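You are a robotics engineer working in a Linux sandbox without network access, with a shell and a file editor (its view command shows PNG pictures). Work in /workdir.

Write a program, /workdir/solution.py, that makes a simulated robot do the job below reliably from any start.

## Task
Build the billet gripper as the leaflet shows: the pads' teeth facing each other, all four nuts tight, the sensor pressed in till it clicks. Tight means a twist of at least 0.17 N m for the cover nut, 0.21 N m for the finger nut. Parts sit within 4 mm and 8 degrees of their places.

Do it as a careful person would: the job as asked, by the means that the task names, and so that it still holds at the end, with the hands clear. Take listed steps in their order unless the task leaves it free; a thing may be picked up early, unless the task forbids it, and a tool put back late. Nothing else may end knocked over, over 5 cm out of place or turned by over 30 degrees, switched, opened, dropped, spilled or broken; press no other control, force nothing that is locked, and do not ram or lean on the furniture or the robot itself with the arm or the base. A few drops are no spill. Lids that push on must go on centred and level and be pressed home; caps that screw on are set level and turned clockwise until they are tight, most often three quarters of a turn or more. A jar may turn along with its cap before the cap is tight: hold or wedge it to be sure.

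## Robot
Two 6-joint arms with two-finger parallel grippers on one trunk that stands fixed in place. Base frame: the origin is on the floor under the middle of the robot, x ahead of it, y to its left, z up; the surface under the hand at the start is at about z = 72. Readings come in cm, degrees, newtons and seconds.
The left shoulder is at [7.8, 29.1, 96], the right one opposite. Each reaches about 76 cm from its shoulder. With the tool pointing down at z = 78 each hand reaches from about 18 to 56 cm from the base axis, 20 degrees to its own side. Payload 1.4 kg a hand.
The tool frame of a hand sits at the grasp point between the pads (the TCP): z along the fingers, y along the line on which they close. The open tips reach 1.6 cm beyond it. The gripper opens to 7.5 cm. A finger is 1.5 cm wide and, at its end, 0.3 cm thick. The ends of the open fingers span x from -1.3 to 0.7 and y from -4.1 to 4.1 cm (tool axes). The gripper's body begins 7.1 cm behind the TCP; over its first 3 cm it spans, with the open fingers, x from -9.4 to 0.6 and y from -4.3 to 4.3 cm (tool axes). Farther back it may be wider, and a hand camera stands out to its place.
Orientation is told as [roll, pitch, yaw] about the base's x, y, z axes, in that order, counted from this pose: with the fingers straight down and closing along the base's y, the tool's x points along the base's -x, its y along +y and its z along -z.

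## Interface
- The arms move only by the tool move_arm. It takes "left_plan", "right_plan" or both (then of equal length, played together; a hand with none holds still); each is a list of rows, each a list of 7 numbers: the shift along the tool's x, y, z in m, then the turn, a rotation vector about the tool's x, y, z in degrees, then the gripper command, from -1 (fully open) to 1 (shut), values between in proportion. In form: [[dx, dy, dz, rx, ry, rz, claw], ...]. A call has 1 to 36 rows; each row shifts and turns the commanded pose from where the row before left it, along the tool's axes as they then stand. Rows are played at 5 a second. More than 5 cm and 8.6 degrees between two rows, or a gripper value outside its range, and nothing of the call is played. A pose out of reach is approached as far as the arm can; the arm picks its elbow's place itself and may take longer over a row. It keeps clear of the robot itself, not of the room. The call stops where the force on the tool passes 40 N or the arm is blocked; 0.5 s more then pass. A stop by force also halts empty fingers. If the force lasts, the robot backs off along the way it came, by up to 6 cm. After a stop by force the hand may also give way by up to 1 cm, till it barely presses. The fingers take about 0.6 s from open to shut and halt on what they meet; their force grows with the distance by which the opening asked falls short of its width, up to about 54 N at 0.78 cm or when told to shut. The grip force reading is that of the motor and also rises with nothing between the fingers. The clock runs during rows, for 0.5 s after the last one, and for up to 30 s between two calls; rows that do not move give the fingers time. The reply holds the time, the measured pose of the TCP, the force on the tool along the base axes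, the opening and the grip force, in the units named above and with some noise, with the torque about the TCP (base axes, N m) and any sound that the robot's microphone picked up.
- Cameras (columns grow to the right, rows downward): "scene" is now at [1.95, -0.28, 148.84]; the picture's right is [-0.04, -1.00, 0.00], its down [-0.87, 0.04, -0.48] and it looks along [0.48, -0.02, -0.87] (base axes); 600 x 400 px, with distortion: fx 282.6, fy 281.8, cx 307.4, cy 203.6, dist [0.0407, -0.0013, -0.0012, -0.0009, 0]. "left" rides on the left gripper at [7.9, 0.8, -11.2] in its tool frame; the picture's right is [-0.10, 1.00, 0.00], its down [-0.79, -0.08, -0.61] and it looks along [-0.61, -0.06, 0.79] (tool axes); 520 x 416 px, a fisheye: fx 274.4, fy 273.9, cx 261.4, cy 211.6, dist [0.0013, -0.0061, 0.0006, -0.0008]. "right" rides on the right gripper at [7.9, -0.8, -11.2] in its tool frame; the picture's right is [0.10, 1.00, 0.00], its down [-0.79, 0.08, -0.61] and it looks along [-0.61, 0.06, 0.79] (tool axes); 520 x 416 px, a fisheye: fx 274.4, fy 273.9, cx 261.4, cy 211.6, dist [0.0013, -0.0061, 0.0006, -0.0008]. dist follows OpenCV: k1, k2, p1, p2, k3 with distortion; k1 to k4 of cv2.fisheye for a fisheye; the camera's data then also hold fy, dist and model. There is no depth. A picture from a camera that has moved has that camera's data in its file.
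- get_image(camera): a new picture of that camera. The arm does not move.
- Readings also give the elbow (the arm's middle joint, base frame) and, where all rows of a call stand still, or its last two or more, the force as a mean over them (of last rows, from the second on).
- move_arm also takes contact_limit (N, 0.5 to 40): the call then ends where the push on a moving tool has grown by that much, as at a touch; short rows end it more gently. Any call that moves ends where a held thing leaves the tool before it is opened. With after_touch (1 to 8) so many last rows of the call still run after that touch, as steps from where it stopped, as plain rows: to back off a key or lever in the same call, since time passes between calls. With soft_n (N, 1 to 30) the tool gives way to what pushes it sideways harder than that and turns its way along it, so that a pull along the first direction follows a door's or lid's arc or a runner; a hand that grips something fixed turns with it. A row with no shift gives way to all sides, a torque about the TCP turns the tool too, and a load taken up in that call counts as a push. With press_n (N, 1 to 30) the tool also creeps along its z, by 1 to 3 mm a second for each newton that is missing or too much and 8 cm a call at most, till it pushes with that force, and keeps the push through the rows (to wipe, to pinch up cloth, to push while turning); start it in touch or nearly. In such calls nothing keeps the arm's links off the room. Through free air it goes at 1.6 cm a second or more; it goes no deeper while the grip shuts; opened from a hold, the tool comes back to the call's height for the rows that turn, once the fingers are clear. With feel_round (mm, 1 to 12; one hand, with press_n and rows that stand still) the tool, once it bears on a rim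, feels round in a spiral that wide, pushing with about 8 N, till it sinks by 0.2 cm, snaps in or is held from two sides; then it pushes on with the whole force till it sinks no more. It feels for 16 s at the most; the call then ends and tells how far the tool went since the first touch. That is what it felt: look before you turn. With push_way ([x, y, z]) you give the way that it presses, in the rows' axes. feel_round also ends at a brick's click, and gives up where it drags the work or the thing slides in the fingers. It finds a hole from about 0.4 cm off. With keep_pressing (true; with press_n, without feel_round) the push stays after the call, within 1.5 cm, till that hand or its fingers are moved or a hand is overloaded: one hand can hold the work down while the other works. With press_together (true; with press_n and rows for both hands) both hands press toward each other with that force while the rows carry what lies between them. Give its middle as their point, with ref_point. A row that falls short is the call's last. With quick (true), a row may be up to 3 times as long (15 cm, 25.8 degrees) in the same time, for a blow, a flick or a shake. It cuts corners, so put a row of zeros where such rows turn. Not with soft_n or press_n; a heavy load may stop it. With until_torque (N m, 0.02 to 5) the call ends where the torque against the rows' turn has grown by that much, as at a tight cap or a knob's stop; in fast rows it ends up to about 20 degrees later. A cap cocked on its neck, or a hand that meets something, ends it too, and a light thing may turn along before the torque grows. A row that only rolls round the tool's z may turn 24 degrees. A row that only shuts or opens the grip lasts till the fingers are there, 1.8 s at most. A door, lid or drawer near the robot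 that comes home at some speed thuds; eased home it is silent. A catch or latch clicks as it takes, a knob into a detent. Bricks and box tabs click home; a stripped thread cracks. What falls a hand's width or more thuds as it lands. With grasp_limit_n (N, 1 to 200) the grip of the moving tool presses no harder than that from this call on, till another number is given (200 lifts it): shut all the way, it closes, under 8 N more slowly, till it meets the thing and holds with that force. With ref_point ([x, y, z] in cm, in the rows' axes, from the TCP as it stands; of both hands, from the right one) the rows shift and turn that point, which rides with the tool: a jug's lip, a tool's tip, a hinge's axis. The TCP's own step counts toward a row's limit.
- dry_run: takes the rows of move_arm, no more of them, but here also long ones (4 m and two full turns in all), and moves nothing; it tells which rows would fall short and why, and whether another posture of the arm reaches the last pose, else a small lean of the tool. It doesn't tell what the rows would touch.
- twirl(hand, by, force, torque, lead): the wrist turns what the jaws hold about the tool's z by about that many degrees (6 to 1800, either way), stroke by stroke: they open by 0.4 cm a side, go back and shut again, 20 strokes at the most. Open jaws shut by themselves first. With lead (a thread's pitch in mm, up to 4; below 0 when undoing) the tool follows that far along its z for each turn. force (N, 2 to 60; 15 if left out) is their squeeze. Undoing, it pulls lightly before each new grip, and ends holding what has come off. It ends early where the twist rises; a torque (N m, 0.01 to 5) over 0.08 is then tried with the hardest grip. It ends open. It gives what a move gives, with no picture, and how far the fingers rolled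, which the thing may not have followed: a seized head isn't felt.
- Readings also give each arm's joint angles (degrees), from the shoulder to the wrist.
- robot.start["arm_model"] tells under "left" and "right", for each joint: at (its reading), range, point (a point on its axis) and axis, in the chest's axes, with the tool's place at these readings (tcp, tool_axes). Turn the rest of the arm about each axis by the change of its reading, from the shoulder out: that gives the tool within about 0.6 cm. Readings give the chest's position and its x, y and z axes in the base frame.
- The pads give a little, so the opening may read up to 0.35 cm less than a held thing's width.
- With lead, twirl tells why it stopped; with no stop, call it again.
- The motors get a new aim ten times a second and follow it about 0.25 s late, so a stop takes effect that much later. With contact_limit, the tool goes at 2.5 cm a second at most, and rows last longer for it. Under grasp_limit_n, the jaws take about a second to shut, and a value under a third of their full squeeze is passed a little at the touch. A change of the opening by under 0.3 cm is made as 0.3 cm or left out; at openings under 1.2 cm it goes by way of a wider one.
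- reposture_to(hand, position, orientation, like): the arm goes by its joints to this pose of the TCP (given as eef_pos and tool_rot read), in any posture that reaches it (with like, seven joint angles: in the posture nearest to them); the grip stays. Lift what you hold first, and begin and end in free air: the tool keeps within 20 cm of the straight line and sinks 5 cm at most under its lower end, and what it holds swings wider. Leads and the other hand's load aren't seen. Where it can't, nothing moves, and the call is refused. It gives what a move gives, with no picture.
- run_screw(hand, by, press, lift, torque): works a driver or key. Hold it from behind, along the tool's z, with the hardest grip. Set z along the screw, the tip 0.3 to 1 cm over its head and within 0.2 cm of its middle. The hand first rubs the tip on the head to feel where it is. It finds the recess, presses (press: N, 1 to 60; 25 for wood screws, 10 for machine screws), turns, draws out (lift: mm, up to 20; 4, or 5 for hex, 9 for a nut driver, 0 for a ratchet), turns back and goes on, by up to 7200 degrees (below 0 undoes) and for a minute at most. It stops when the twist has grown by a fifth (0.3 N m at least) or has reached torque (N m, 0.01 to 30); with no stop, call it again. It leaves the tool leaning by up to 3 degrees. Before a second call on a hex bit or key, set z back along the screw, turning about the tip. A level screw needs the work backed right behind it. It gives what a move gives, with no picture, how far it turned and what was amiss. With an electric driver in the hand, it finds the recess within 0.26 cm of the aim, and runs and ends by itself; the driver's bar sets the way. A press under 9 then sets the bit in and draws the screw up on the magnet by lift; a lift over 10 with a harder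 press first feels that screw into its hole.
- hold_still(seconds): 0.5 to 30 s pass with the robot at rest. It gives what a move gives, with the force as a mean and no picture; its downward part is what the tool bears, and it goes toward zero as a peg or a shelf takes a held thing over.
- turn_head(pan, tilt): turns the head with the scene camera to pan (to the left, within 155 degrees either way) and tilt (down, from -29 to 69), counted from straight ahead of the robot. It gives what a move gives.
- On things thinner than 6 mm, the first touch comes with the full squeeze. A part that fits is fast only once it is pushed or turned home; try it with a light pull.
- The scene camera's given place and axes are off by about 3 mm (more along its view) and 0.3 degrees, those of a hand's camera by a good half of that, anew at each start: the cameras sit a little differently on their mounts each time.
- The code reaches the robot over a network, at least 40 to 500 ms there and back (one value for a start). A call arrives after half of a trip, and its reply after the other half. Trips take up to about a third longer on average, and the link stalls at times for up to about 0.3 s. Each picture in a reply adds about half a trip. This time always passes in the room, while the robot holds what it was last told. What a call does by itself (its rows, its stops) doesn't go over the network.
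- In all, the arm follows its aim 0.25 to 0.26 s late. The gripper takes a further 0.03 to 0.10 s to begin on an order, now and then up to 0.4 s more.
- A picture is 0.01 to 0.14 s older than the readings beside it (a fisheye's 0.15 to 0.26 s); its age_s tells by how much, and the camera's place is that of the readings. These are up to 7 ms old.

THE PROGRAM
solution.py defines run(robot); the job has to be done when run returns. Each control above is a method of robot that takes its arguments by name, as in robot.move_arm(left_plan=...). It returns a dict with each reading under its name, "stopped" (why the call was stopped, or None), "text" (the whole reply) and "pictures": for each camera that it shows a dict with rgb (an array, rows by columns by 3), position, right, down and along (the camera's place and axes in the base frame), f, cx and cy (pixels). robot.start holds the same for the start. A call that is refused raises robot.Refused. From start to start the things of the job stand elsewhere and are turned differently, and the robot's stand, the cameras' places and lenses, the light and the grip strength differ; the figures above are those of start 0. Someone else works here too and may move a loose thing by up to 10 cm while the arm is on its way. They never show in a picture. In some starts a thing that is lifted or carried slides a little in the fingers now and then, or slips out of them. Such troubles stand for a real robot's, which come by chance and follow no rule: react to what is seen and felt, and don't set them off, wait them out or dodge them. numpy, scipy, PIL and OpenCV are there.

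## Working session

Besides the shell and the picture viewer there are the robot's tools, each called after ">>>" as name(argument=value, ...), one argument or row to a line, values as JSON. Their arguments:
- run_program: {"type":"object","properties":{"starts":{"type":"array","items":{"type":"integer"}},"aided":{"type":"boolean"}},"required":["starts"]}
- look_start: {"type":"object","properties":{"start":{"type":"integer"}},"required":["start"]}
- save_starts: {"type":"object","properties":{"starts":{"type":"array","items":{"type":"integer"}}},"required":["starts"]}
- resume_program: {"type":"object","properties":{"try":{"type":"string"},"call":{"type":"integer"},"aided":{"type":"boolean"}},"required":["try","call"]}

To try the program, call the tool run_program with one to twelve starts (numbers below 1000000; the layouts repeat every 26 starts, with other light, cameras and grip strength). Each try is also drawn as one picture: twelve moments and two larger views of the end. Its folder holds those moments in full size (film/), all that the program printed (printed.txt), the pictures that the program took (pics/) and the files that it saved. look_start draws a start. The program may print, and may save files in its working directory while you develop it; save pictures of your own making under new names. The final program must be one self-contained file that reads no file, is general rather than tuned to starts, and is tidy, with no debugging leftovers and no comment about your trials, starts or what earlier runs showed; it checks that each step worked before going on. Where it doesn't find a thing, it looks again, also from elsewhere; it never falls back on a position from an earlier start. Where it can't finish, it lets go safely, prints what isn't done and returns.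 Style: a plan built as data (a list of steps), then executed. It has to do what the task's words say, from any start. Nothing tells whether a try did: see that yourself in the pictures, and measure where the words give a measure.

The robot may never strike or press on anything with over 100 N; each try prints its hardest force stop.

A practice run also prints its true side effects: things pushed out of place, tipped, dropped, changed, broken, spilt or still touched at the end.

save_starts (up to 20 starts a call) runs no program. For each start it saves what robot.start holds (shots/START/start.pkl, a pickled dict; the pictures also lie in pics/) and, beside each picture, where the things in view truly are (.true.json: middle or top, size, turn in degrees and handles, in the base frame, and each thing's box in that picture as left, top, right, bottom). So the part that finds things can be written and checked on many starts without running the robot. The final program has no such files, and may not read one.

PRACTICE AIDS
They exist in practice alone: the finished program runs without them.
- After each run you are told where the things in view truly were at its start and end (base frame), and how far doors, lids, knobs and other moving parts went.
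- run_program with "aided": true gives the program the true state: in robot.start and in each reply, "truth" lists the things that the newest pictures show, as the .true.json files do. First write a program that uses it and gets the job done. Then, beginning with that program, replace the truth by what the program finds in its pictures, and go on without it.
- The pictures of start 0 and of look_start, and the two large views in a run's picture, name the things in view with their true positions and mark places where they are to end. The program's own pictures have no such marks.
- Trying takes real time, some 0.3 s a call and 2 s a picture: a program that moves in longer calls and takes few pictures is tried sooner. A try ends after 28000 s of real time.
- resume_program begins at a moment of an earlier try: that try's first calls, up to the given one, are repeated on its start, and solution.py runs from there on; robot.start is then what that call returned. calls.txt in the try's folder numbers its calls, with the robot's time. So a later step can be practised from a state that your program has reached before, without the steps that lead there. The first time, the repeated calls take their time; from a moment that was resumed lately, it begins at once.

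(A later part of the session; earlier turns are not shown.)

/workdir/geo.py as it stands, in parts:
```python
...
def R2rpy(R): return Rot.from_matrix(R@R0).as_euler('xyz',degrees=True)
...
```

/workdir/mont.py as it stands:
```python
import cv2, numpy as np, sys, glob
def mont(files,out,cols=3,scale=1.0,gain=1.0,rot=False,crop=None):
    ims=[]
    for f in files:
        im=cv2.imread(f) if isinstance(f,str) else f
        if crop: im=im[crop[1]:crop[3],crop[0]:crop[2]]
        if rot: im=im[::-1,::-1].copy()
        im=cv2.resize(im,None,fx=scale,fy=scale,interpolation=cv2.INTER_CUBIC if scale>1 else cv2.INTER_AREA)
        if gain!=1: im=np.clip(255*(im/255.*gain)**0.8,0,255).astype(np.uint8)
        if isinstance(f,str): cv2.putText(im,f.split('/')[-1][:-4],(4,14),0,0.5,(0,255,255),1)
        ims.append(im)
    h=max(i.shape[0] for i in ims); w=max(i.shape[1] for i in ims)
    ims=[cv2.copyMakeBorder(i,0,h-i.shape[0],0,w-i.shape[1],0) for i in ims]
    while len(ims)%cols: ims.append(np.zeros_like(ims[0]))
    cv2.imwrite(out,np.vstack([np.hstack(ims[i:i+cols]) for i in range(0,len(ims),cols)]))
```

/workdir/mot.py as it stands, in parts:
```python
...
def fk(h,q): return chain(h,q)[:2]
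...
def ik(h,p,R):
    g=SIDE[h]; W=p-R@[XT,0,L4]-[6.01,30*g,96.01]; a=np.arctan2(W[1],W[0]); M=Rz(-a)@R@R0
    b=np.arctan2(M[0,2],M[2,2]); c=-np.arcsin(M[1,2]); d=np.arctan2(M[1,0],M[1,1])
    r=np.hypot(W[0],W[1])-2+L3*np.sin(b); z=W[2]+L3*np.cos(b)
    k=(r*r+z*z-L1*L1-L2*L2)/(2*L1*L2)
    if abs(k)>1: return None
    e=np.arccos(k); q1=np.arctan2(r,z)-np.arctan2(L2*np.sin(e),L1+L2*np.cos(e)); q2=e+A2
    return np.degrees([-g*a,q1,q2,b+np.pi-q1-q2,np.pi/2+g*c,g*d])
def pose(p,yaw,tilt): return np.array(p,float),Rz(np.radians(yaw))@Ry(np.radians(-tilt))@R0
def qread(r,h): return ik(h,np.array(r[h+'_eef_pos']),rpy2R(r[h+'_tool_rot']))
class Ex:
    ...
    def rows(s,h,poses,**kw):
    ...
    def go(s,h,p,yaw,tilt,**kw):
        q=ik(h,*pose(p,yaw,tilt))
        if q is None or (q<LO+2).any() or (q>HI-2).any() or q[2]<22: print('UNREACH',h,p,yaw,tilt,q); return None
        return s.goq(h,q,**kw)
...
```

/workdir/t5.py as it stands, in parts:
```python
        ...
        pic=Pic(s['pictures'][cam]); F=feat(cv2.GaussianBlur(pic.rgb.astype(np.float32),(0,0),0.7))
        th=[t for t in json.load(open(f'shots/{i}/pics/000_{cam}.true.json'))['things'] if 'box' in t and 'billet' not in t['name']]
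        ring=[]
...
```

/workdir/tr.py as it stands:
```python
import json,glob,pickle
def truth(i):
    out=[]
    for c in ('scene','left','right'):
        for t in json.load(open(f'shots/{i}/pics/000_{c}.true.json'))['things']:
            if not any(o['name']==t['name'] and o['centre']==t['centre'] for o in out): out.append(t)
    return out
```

View /workdir/v/a.png

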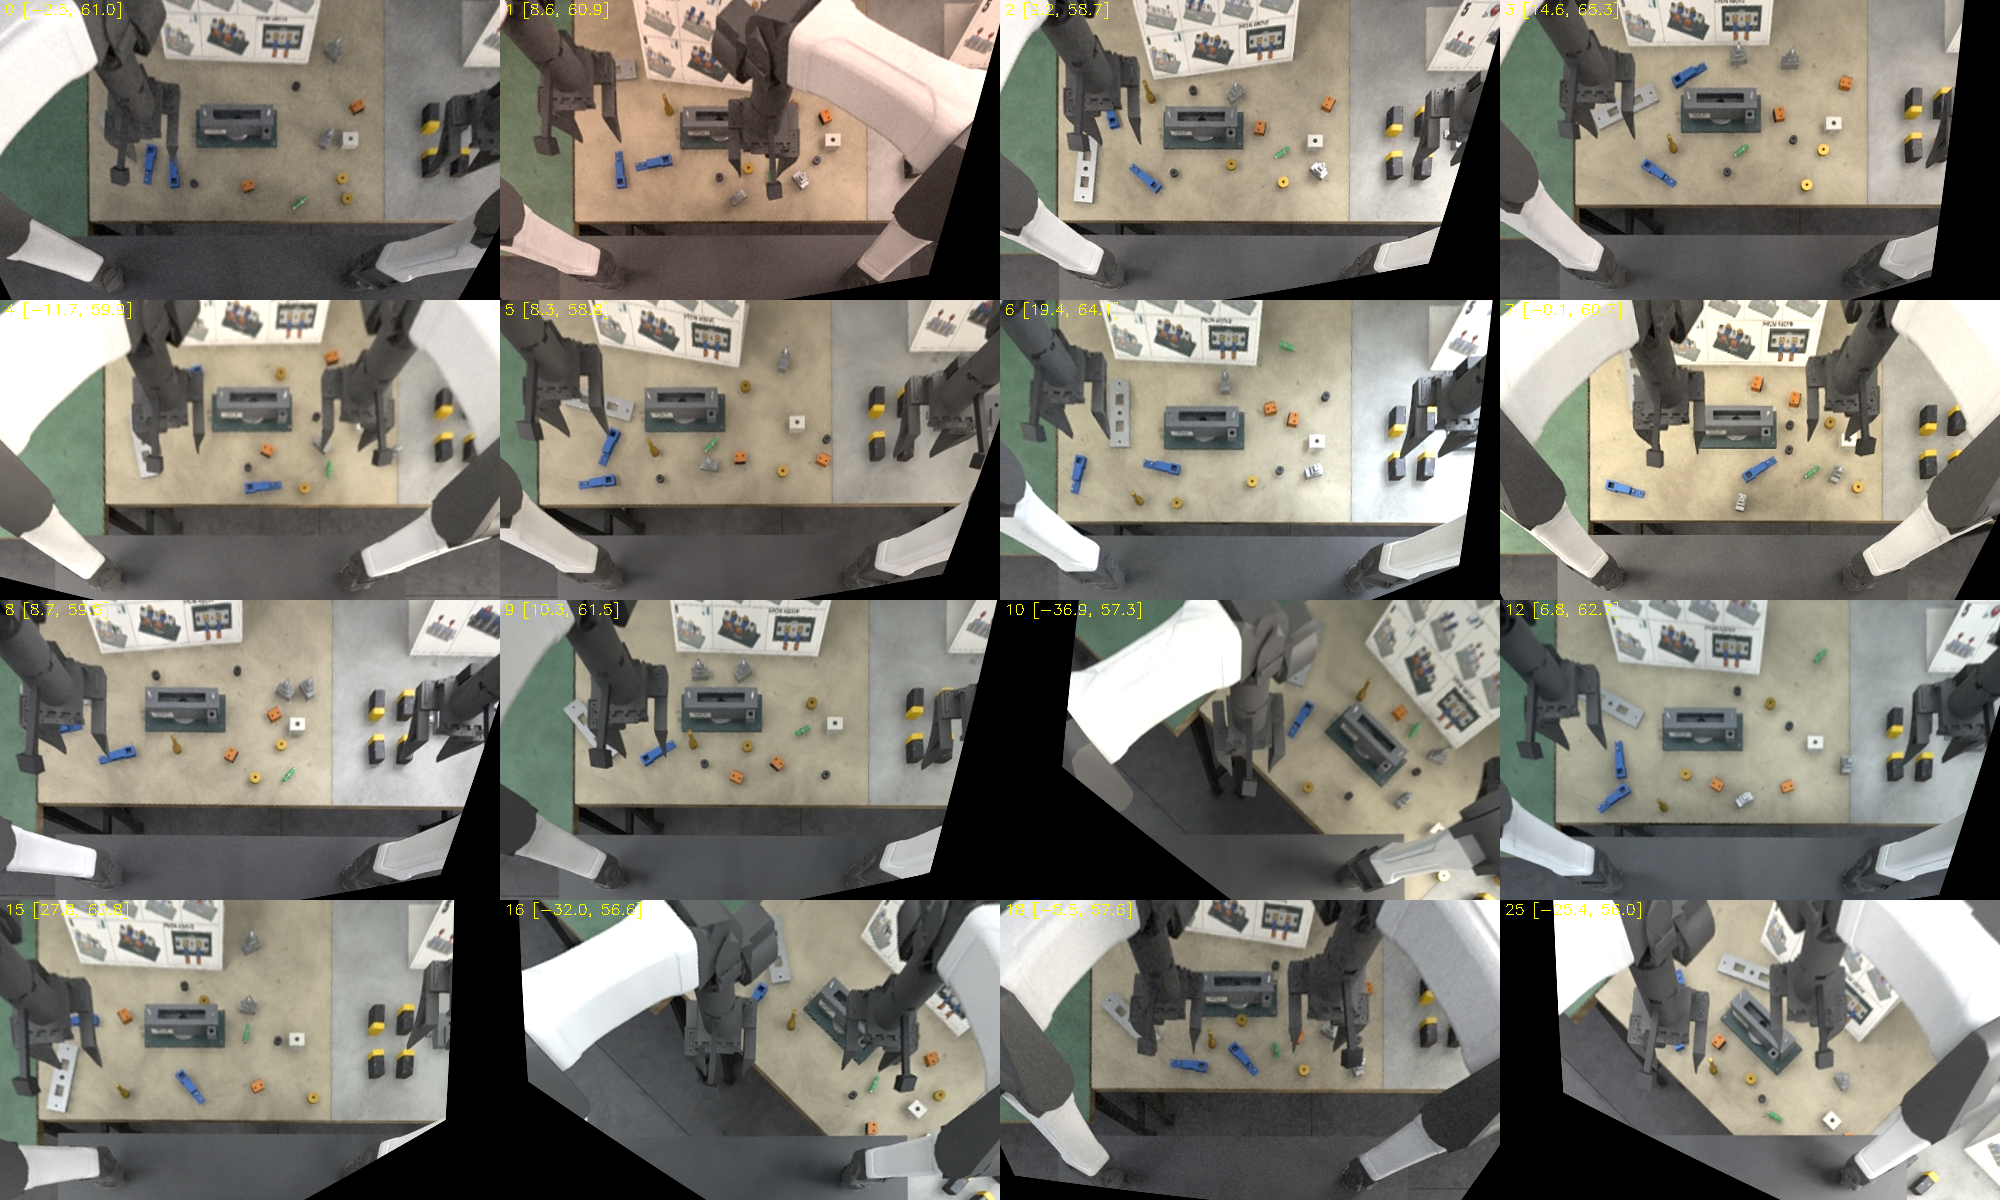

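```bash
cd /workdir; sed -i "s/if 'box' in t and 'billet' not in t\['name'\]\]/if 'box' in t and 'billet' not in t['name'] and min(t['box'])>0 and t['box'][2]<F.shape[1] and t['box'][3]<F.shape[0]]/" t5.py; python t5.py
```

```text
False [0.01 0.14 4.33] [0.07 0.18 4.73] [0.24 0.27 4.96]
True [-0.02  0.1   4.5 ] [0.08 0.18 4.74] [0.2  0.28 5.01]
```

View /workdir/v/a.png

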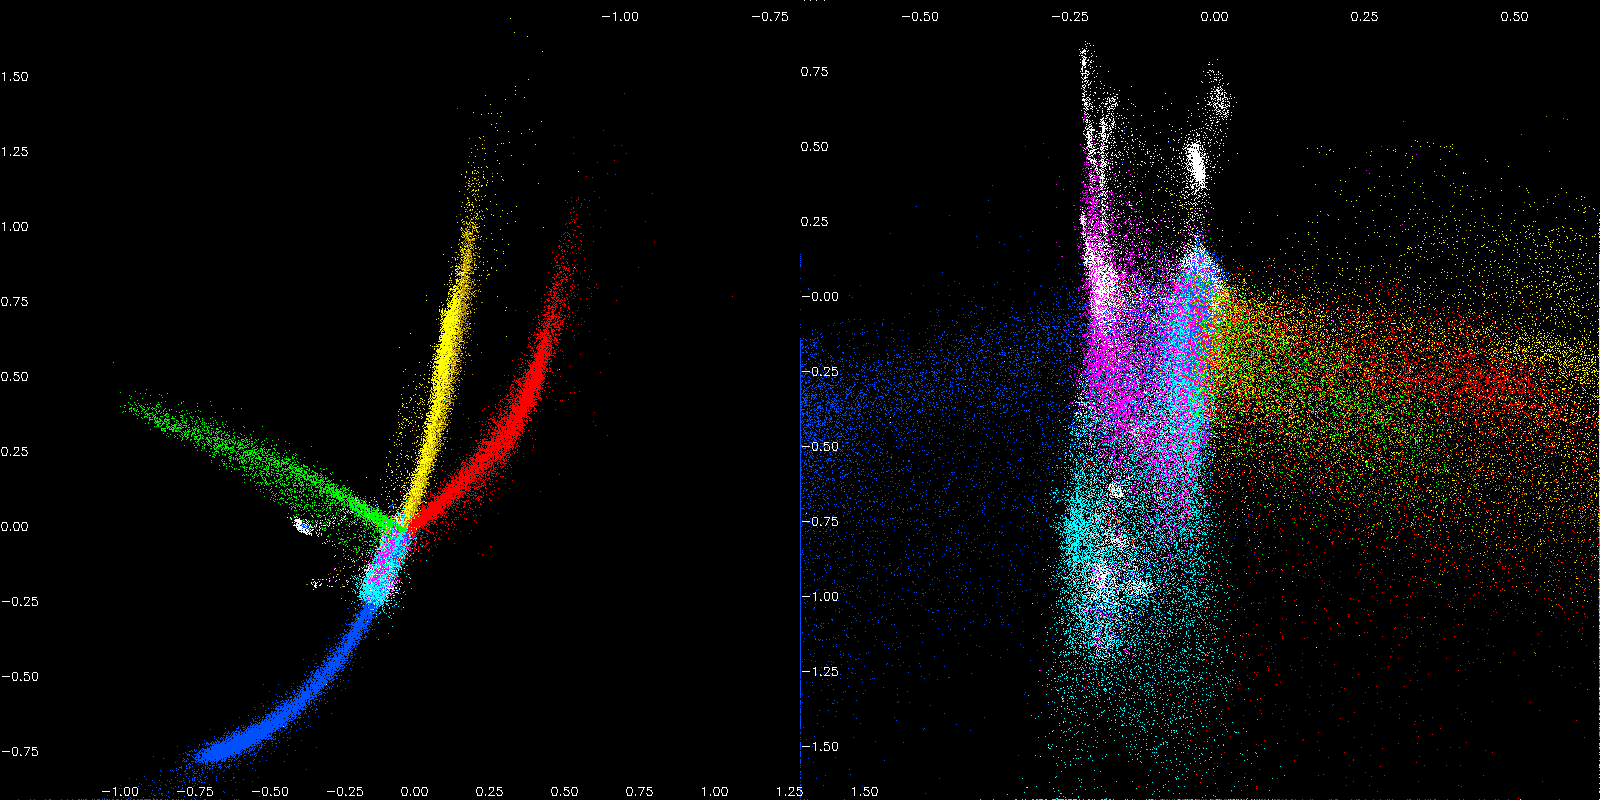

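```bash
cd /workdir; cat > solution.py <<'E'
import sys; sys.path.insert(0,'/workdir')
from mot import *
np.set_printoptions(precision=2,suppress=True,linewidth=200)
def run(robot):
    x=Ex(robot); h='right'; x.claw[h]=1
    def show(t,r,text=False):
        q=qread(r,h); print(t,'t',r['time'],'pos',np.array(r[h+'_eef_pos']),'cmd-pos',x.cmd[h][0]-r[h+'_eef_pos'],'dq',ik(h,*x.cmd[h])-q,'F',r[h+'_force'])
        if text: print('   TEXT',[l for l in r['text'].split('\n') if not l.startswith(('left','right','chest','head','time'))])
    def step(d,n=1,hold=0,**kw):
        p,R=x.cmd[h]; return x.rows(h,[(p+np.array(d)*(i+1)/n,R) for i in range(n)]+[(p+np.array(d),R)]*hold,**kw)
    def start(): 
        x.go(h,[48,-19,80],10,30); r=x.go(h,[48,-19,75],10,30); show('start',r)
    start()
    for i in range(14): show('down',step([0,0,-.25],hold=2))
    for i in range(6): show('up',step([0,0,.5],hold=2))
    start()
    show('contact',step([0,0,-4],8,contact_limit=4),True); show('zero',step([0,0,0],2)); show('up3',step([0,0,3],2))
    x.cmd[h]=fk(h,qread(x.r,h)); start()
    way=(x.cmd[h][1].T@[0,0,-1.]).tolist()
    show('press',step([0,0,0],15,press_n=4,push_way=way),True); show('zero',step([0,0,0],2)); show('up3',step([0,0,3],2))
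    x.cmd[h]=fk(h,qread(x.r,h)); start(); way=(x.cmd[h][1].T@[0,0,-1.]).tolist()
    show('press',step([0,0,0],15,press_n=4,push_way=way))
    for i in range(4): show('slide',step([0.15,0,0],2,press_n=4,push_way=way))
    for i in range(6): show('slide',step([-0.15,0,0],2,press_n=4,push_way=way))
    show('feel',step([0,0,0],5,press_n=8,push_way=way,feel_round=4),True); show('zero',step([0,0,0],2)); show('up3',step([0,0,3],2))
    x.cmd[h]=fk(h,qread(x.r,h)); start()
    p,R=pose([48,-19,78],10,30); r=robot.reposture_to(hand=h,position=p.tolist(),orientation=R2rpy(R).tolist()); x.cmd[h]=(p,R); show('repost',r,True); show('zero',step([0,0,0],2)); show('up3',step([0,0,3],2));show('dn3',step([0,0,-3],2))
    d=robot.dry_run(right_plan=[[0,0,0,0,0,0,1]]); print(d)
E
```

```text
(no output)
```

>>> run_program(
  starts=[0],
)

```text
start 0: the program ran to its end; ended at 83 s after 55 calls; force stops 0; side effects: none; picture: runs/008_start0/film.png
truly, at the start (base frame, cm): wedge piston middle [43.3, 30.2, 75.4], turned 148.0 degrees; cover plate middle [57.0, 30.2, 72.5], turned -58.0 degrees; jaw slider middle [47.1, -27.3, 74.8], turned -29.0 degrees; gripper finger middle [39.0, 17.6, 72.8], turned 94.0 degrees; toothed pad middle [33.6, -4.4, 72.8], turned -162.0 degrees; jaw slider middle [72.5, -29.4, 74.8], turned -133.0 degrees; gripper finger middle [40.1, 24.7, 72.8], turned -99.0 degrees; toothed pad middle [56.7, -36.6, 72.8], turned -154.0 degrees; cover nut middle [62.9, -18.6, 72.7], turned 8.0 degrees; finger nut middle [29.8, -33.5, 72.7], turned 145.0 degrees; cover nut middle [34.5, 11.5, 72.7], turned -35.0 degrees; finger nut middle [35.8, -32.0, 72.7], turned 116.0 degrees; jaw sensor middle [28.8, -19.5, 72.8], turned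 -141.0 degrees; short billet middle [39.8, -57.5, 73.6], turned -87.0 degrees; short billet middle [39.8, -66.0, 73.6], turned -94.0 degrees; short billet middle [52.8, -57.5, 73.6], turned 88.0 degrees
truly, at the end (base frame, cm): wedge piston middle [43.3, 30.2, 75.4], turned 148.0 degrees; cover plate middle [57.0, 30.2, 72.5], turned -58.0 degrees; jaw slider middle [47.1, -27.3, 74.8], turned -29.0 degrees; gripper finger middle [39.0, 17.6, 72.8], turned 94.0 degrees; toothed pad middle [33.6, -4.4, 72.8], turned -162.0 degrees; jaw slider middle [72.5, -29.4, 74.8], turned -133.0 degrees; gripper finger middle [40.1, 24.7, 72.8], turned -99.0 degrees; toothed pad middle [56.7, -36.6, 72.8], turned -154.0 degrees; cover nut middle [62.9, -18.6, 72.7], turned 8.0 degrees; finger nut middle [29.8, -33.5, 72.7], turned 145.0 degrees; cover nut middle [34.5, 11.5, 72.7], turned -35.0 degrees; finger nut middle [35.8, -32.0, 72.7], turned 116.0 degrees; jaw sensor middle [28.8, -19.5, 72.8], turned -141.0 degrees; leaflet middle [80.4, -1.4, 85.3], turned -92.0 degrees; short billet middle [52.8, -57.5, 73.6], turned 88.0 degrees; short billet middle [39.8, -57.5, 73.6], turned -87.0 degrees
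 [-4.2, -1.7, 7.8]
slide t 49.0 pos [ 48.41 -18.85  73.5 ] cmd-pos [-0.26 -0.15  1.5 ] dq [-0.11 -2.56 -0.61  4.27 -0.04 -0.05] F [-6.0, -2.0, 7.7]
slide t 49.9 pos [ 48.42 -18.87  73.5 ] cmd-pos [-0.12 -0.13  1.5 ] dq [-0.14 -2.35 -1.02  4.47 -0.06 -0.07] F [-6.0, -2.2, 7.8]
slide t 50.9 pos [ 48.43 -18.9   73.48] cmd-pos [ 0.02 -0.1   1.52] dq [-0.16 -2.2  -1.32  4.52 -0.11 -0.18] F [-6.9, -2.5, 8.5]
slide t 51.9 pos [ 48.45 -18.9   73.49] cmd-pos [ 0.15 -0.1   1.51] dq [-0.19 -2.12 -1.22  3.93 -0.09 -0.22] F [-7.1, -2.2, 7.0]
slide t 52.8 pos [ 48.48 -19.01  73.52] cmd-pos [-0.03  0.01  1.48] dq [ 0.02 -2.25 -0.91  3.86 -0.05 -0.13] F [-3.9, -0.5, 7.4]
slide t 53.9 pos [ 48.46 -18.94  73.51] cmd-pos [-0.16 -0.06  1.49] dq [-0.02 -2.48 -0.5   3.68 -0.02 -0.07] F [-4.0, 0.0, 8.7]
slide t 54.8 pos [ 48.44 -18.89  73.51] cmd-pos [-0.29 -0.11  1.49] dq [-0.03 -2.69 -0.09  3.49  0.03  0.01] F [-3.9, -0.6, 8.3]
slide t 55.8 pos [ 48.44 -18.89  73.53] cmd-pos [-0.44 -0.11  1.47] dq [ 0.03 -2.87  0.33  3.25  0.06  0.06] F [-2.1, -1.2, 8.1]
slide t 56.7 pos [ 48.43 -18.88  73.53] cmd-pos [-0.58 -0.12  1.47] dq [ 0.06 -3.01  0.49  3.42  0.06  0.1 ] F [-1.3, 0.0, 8.0]
slide t 57.7 pos [ 48.42 -18.88  73.53] cmd-pos [-0.72 -0.12  1.47] dq [ 0.1  -3.12  0.53  3.79  0.06  0.15] F [-0.3, -0.5, 6.9]
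feel t 74.7 pos [ 48.42 -19.01  73.47] cmd-pos [-0.72  0.01  1.53] dq [ 0.67 -3.03 -0.13  4.85  1.05 -0.12] F [-5.1, -0.4, 9.3]
   TEXT ['the right tool went since the first touch: [0.02, -0.03, 0.0]']
zero t 75.6 pos [ 48.43 -19.06  73.47] cmd-pos [-0.73  0.06  1.53] dq [ 0.73 -3.02 -0.14  4.86  1.03 -0.15] F [-6.8, -1.8, 9.9]
up3 t 76.6 pos [ 48.02 -19.29  74.24] cmd-pos [-0.32  0.29  3.76] dq [ 0.82 -6.16 -0.9   7.54  0.93  0.13] F [4.4, 1.0, -2.2]
start t 78.9 pos [ 48.29 -19.15  76.12] cmd-pos [-0.29  0.15 -1.12] dq [ 0.29  1.62  0.35 -1.47  0.06  0.19] F [0.5, -0.7, 1.1]
repost t 79.7 pos [ 47.5  -19.31  77.01] cmd-pos [0.5  0.31 0.99] dq [ 0.28 -1.11 -0.57  0.48  0.18  0.11] F [-0.1, -0.7, -3.4]
   TEXT []
zero t 80.7 pos [ 47.51 -19.31  77.01] cmd-pos [0.49 0.31 0.99] dq [ 0.25 -1.13 -0.53  0.46  0.07  0.07] F [0.6, -0.2, -2.3]
up3 t 81.6 pos [ 47.6  -19.27  80.16] cmd-pos [0.4  0.27 0.84] dq [ 0.26 -0.83 -0.62  0.46  0.16  0.09] F [2.4, 0.3, -2.5]
dn3 t 82.6 pos [ 48.35 -19.    78.68] cmd-pos [-0.35  0.   -0.68] dq [ 0.14  0.75  0.43 -0.47  0.06  0.07] F [1.2, -0.1, 0.0]
{'stopped': None, 'text': 'every row is in reach', 'every row is in reach': '', 'pictures': {}}
```

```bash
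cd /workdir; head -32 runs/008_start0/printed.txt | cut -c1-200
```

```text
start t 5.1 pos [ 48.4  -18.9   75.68] cmd-pos [-0.4  -0.1  -0.68] dq [ 0.06  0.63  0.84 -1.06  0.2   0.25] F [-0.7, -0.4, 2.7]
down t 6.3 pos [ 48.37 -18.9   75.46] cmd-pos [-0.37 -0.1  -0.71] dq [ 0.05  0.74  0.75 -1.07  0.2   0.24] F [-0.3, -0.1, 0.9]
down t 7.4 pos [ 48.36 -18.9   75.17] cmd-pos [-0.36 -0.1  -0.67] dq [ 0.05  0.7   0.7  -0.98  0.19  0.23] F [0.0, 0.8, 1.2]
down t 8.6 pos [ 48.3  -18.93  74.84] cmd-pos [-0.3  -0.07 -0.59] dq [ 0.07  0.6   0.72 -1.11  0.22  0.25] F [0.4, -0.4, 1.9]
down t 9.7 pos [ 48.38 -18.92  74.68] cmd-pos [-0.38 -0.08 -0.68] dq [ 0.08  0.71  0.72 -1.01  0.21  0.26] F [-0.1, 0.3, 2.0]
down t 10.9 pos [ 48.31 -18.93  74.34] cmd-pos [-0.31 -0.07 -0.59] dq [ 0.07  0.64  0.61 -0.93  0.21  0.25] F [-0.8, -1.0, 1.4]
down t 12.1 pos [ 48.34 -18.91  74.11] cmd-pos [-0.34 -0.09 -0.61] dq [ 0.06  0.63  0.7  -1.01  0.21  0.24] F [0.3, -0.5, 1.8]
down t 13.2 pos [ 48.31 -18.93  73.84] cmd-pos [-0.31 -0.07 -0.59] dq [ 0.08  0.62  0.7  -1.11  0.22  0.25] F [0.6, -0.6, 2.5]
down t 14.4 pos [ 48.37 -18.91  73.59] cmd-pos [-0.37 -0.09 -0.59] dq [ 0.07  0.61  0.64 -0.83  0.2   0.25] F [0.4, 0.0, 2.2]
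down t 15.5 pos [ 48.37 -18.88  73.57] cmd-pos [-0.37 -0.12 -0.82] dq [ 0.02  1.    0.66 -1.24  0.18  0.21] F [-0.4, -0.1, 4.5]
down t 16.7 pos [ 48.36 -18.87  73.55] cmd-pos [-0.36 -0.13 -1.05] dq [ 0.01  1.41  0.63 -1.62  0.17  0.2 ] F [-1.6, -0.6, 5.2]
down t 17.9 pos [ 48.37 -18.89  73.53] cmd-pos [-0.37 -0.11 -1.28] dq [ 0.04  1.8   0.63 -2.01  0.19  0.22] F [-3.5, -0.8, 7.0]
down t 19.2 pos [ 48.37 -18.89  73.52] cmd-pos [-0.37 -0.11 -1.52] dq [ 0.04  2.23  0.61 -2.42  0.19  0.22] F [-5.1, -0.4, 9.0]
down t 20.4 pos [ 48.4  -18.9   73.47] cmd-pos [-0.4  -0.1  -1.72] dq [ 0.02  2.54  0.67 -2.8   0.08  0.21] F [-6.9, -2.0, 11.2]
down t 21.5 pos [ 48.4  -18.92  73.45] cmd-pos [-0.4  -0.08 -1.95] dq [ 0.05  2.96  0.62 -3.17  0.09  0.23] F [-6.8, -1.7, 13.2]
up t 22.7 pos [ 48.4  -18.89  73.48] cmd-pos [-0.4  -0.11 -1.48] dq [ 0.01  2.11  0.7  -2.41  0.07  0.2 ] F [-5.8, -2.1, 11.3]
up t 23.8 pos [ 48.4  -18.9   73.51] cmd-pos [-0.4  -0.1  -1.01] dq [ 0.02  1.29  0.73 -1.61  0.08  0.21] F [-3.4, -1.1, 7.5]
up t 25.0 pos [ 48.41 -18.92  73.55] cmd-pos [-0.41 -0.08 -0.55] dq [ 0.05  0.52  0.63 -0.64  0.09  0.24] F [-1.1, -0.8, 3.9]
up t 26.1 pos [ 48.41 -18.92  73.58] cmd-pos [-0.41 -0.08 -0.08] dq [ 0.05 -0.29  0.62  0.17  0.09  0.24] F [0.4, -0.4, 2.1]
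up t 27.3 pos [ 48.39 -18.92  73.6 ] cmd-pos [-0.39 -0.08  0.4 ] dq [ 0.04 -1.1   0.65  0.86  0.09  0.23] F [1.7, 1.0, -1.6]
up t 28.5 pos [ 48.06 -19.04  73.88] cmd-pos [-0.06  0.04  0.62] dq [ 0.12 -1.23  0.54  0.31  0.19  0.26] F [1.3, 1.0, -1.8]
start t 30.8 pos [ 48.42 -18.98  75.63] cmd-pos [-0.42 -0.02 -0.63] dq [ 0.13  0.59  0.72 -0.8   0.07  0.22] F [-2.0, -0.1, 2.5]
STOP stopped in row 6 (right hand): the force on the tool changed by as much as was asked; the commanded pose now lies on the row's line, as far along as the tool got
contact t 32.6 pos [ 48.41 -18.88  73.57] cmd-pos [-0.41 -0.12 -2.57] dq [-0.01  4.06  0.49 -4.05  0.06  0.19] F [0.3, -0.1, 0.1]
   TEXT ["stopped in row 6 (right hand): the force on the tool changed by as much as was asked; the commanded pose now lies on the row's line, as far along as the tool got"]
zero t 33.6 pos [ 48.42 -18.88  73.57] cmd-pos [-0.42 -0.12 -2.57] dq [-0.    4.05  0.52 -4.06  0.06  0.19] F [-1.1, -0.3, 0.0]
up3 t 34.5 pos [ 48.18 -18.96  75.96] cmd-pos [-0.18 -0.04 -1.96] dq [ 0.03  2.97  0.75 -3.61  0.11  0.21] F [-2.3, -1.5, -0.4]
start t 36.7 pos [ 48.52 -18.9   76.13] cmd-pos [-0.52 -0.1  -1.13] dq [ 0.07  1.39  0.57 -0.96  0.11  0.2 ] F [0.8, 0.1, 0.5]
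press t 40.2 pos [ 48.43 -18.91  73.5 ] cmd-pos [-0.43 -0.09  1.5 ] dq [ 0.06 -2.86  0.16  3.51  0.12  0.18] F [-3.0, -1.2, 6.8]
   TEXT []
zero t 41.2 pos [ 48.43 -18.91  73.5 ] cmd-pos [-0.43 -0.09  1.5 ] dq [ 0.06 -2.86  0.16  3.51  0.12  0.18] F [-3.4, -1.1, 7.5]
up3 t 42.1 pos [ 47.95 -19.04  74.57] cmd-pos [0.05 0.04 3.43] dq [ 0.03 -5.41 -0.8   5.91  0.04  0.19] F [0.6, 0.2, -2.4]
```

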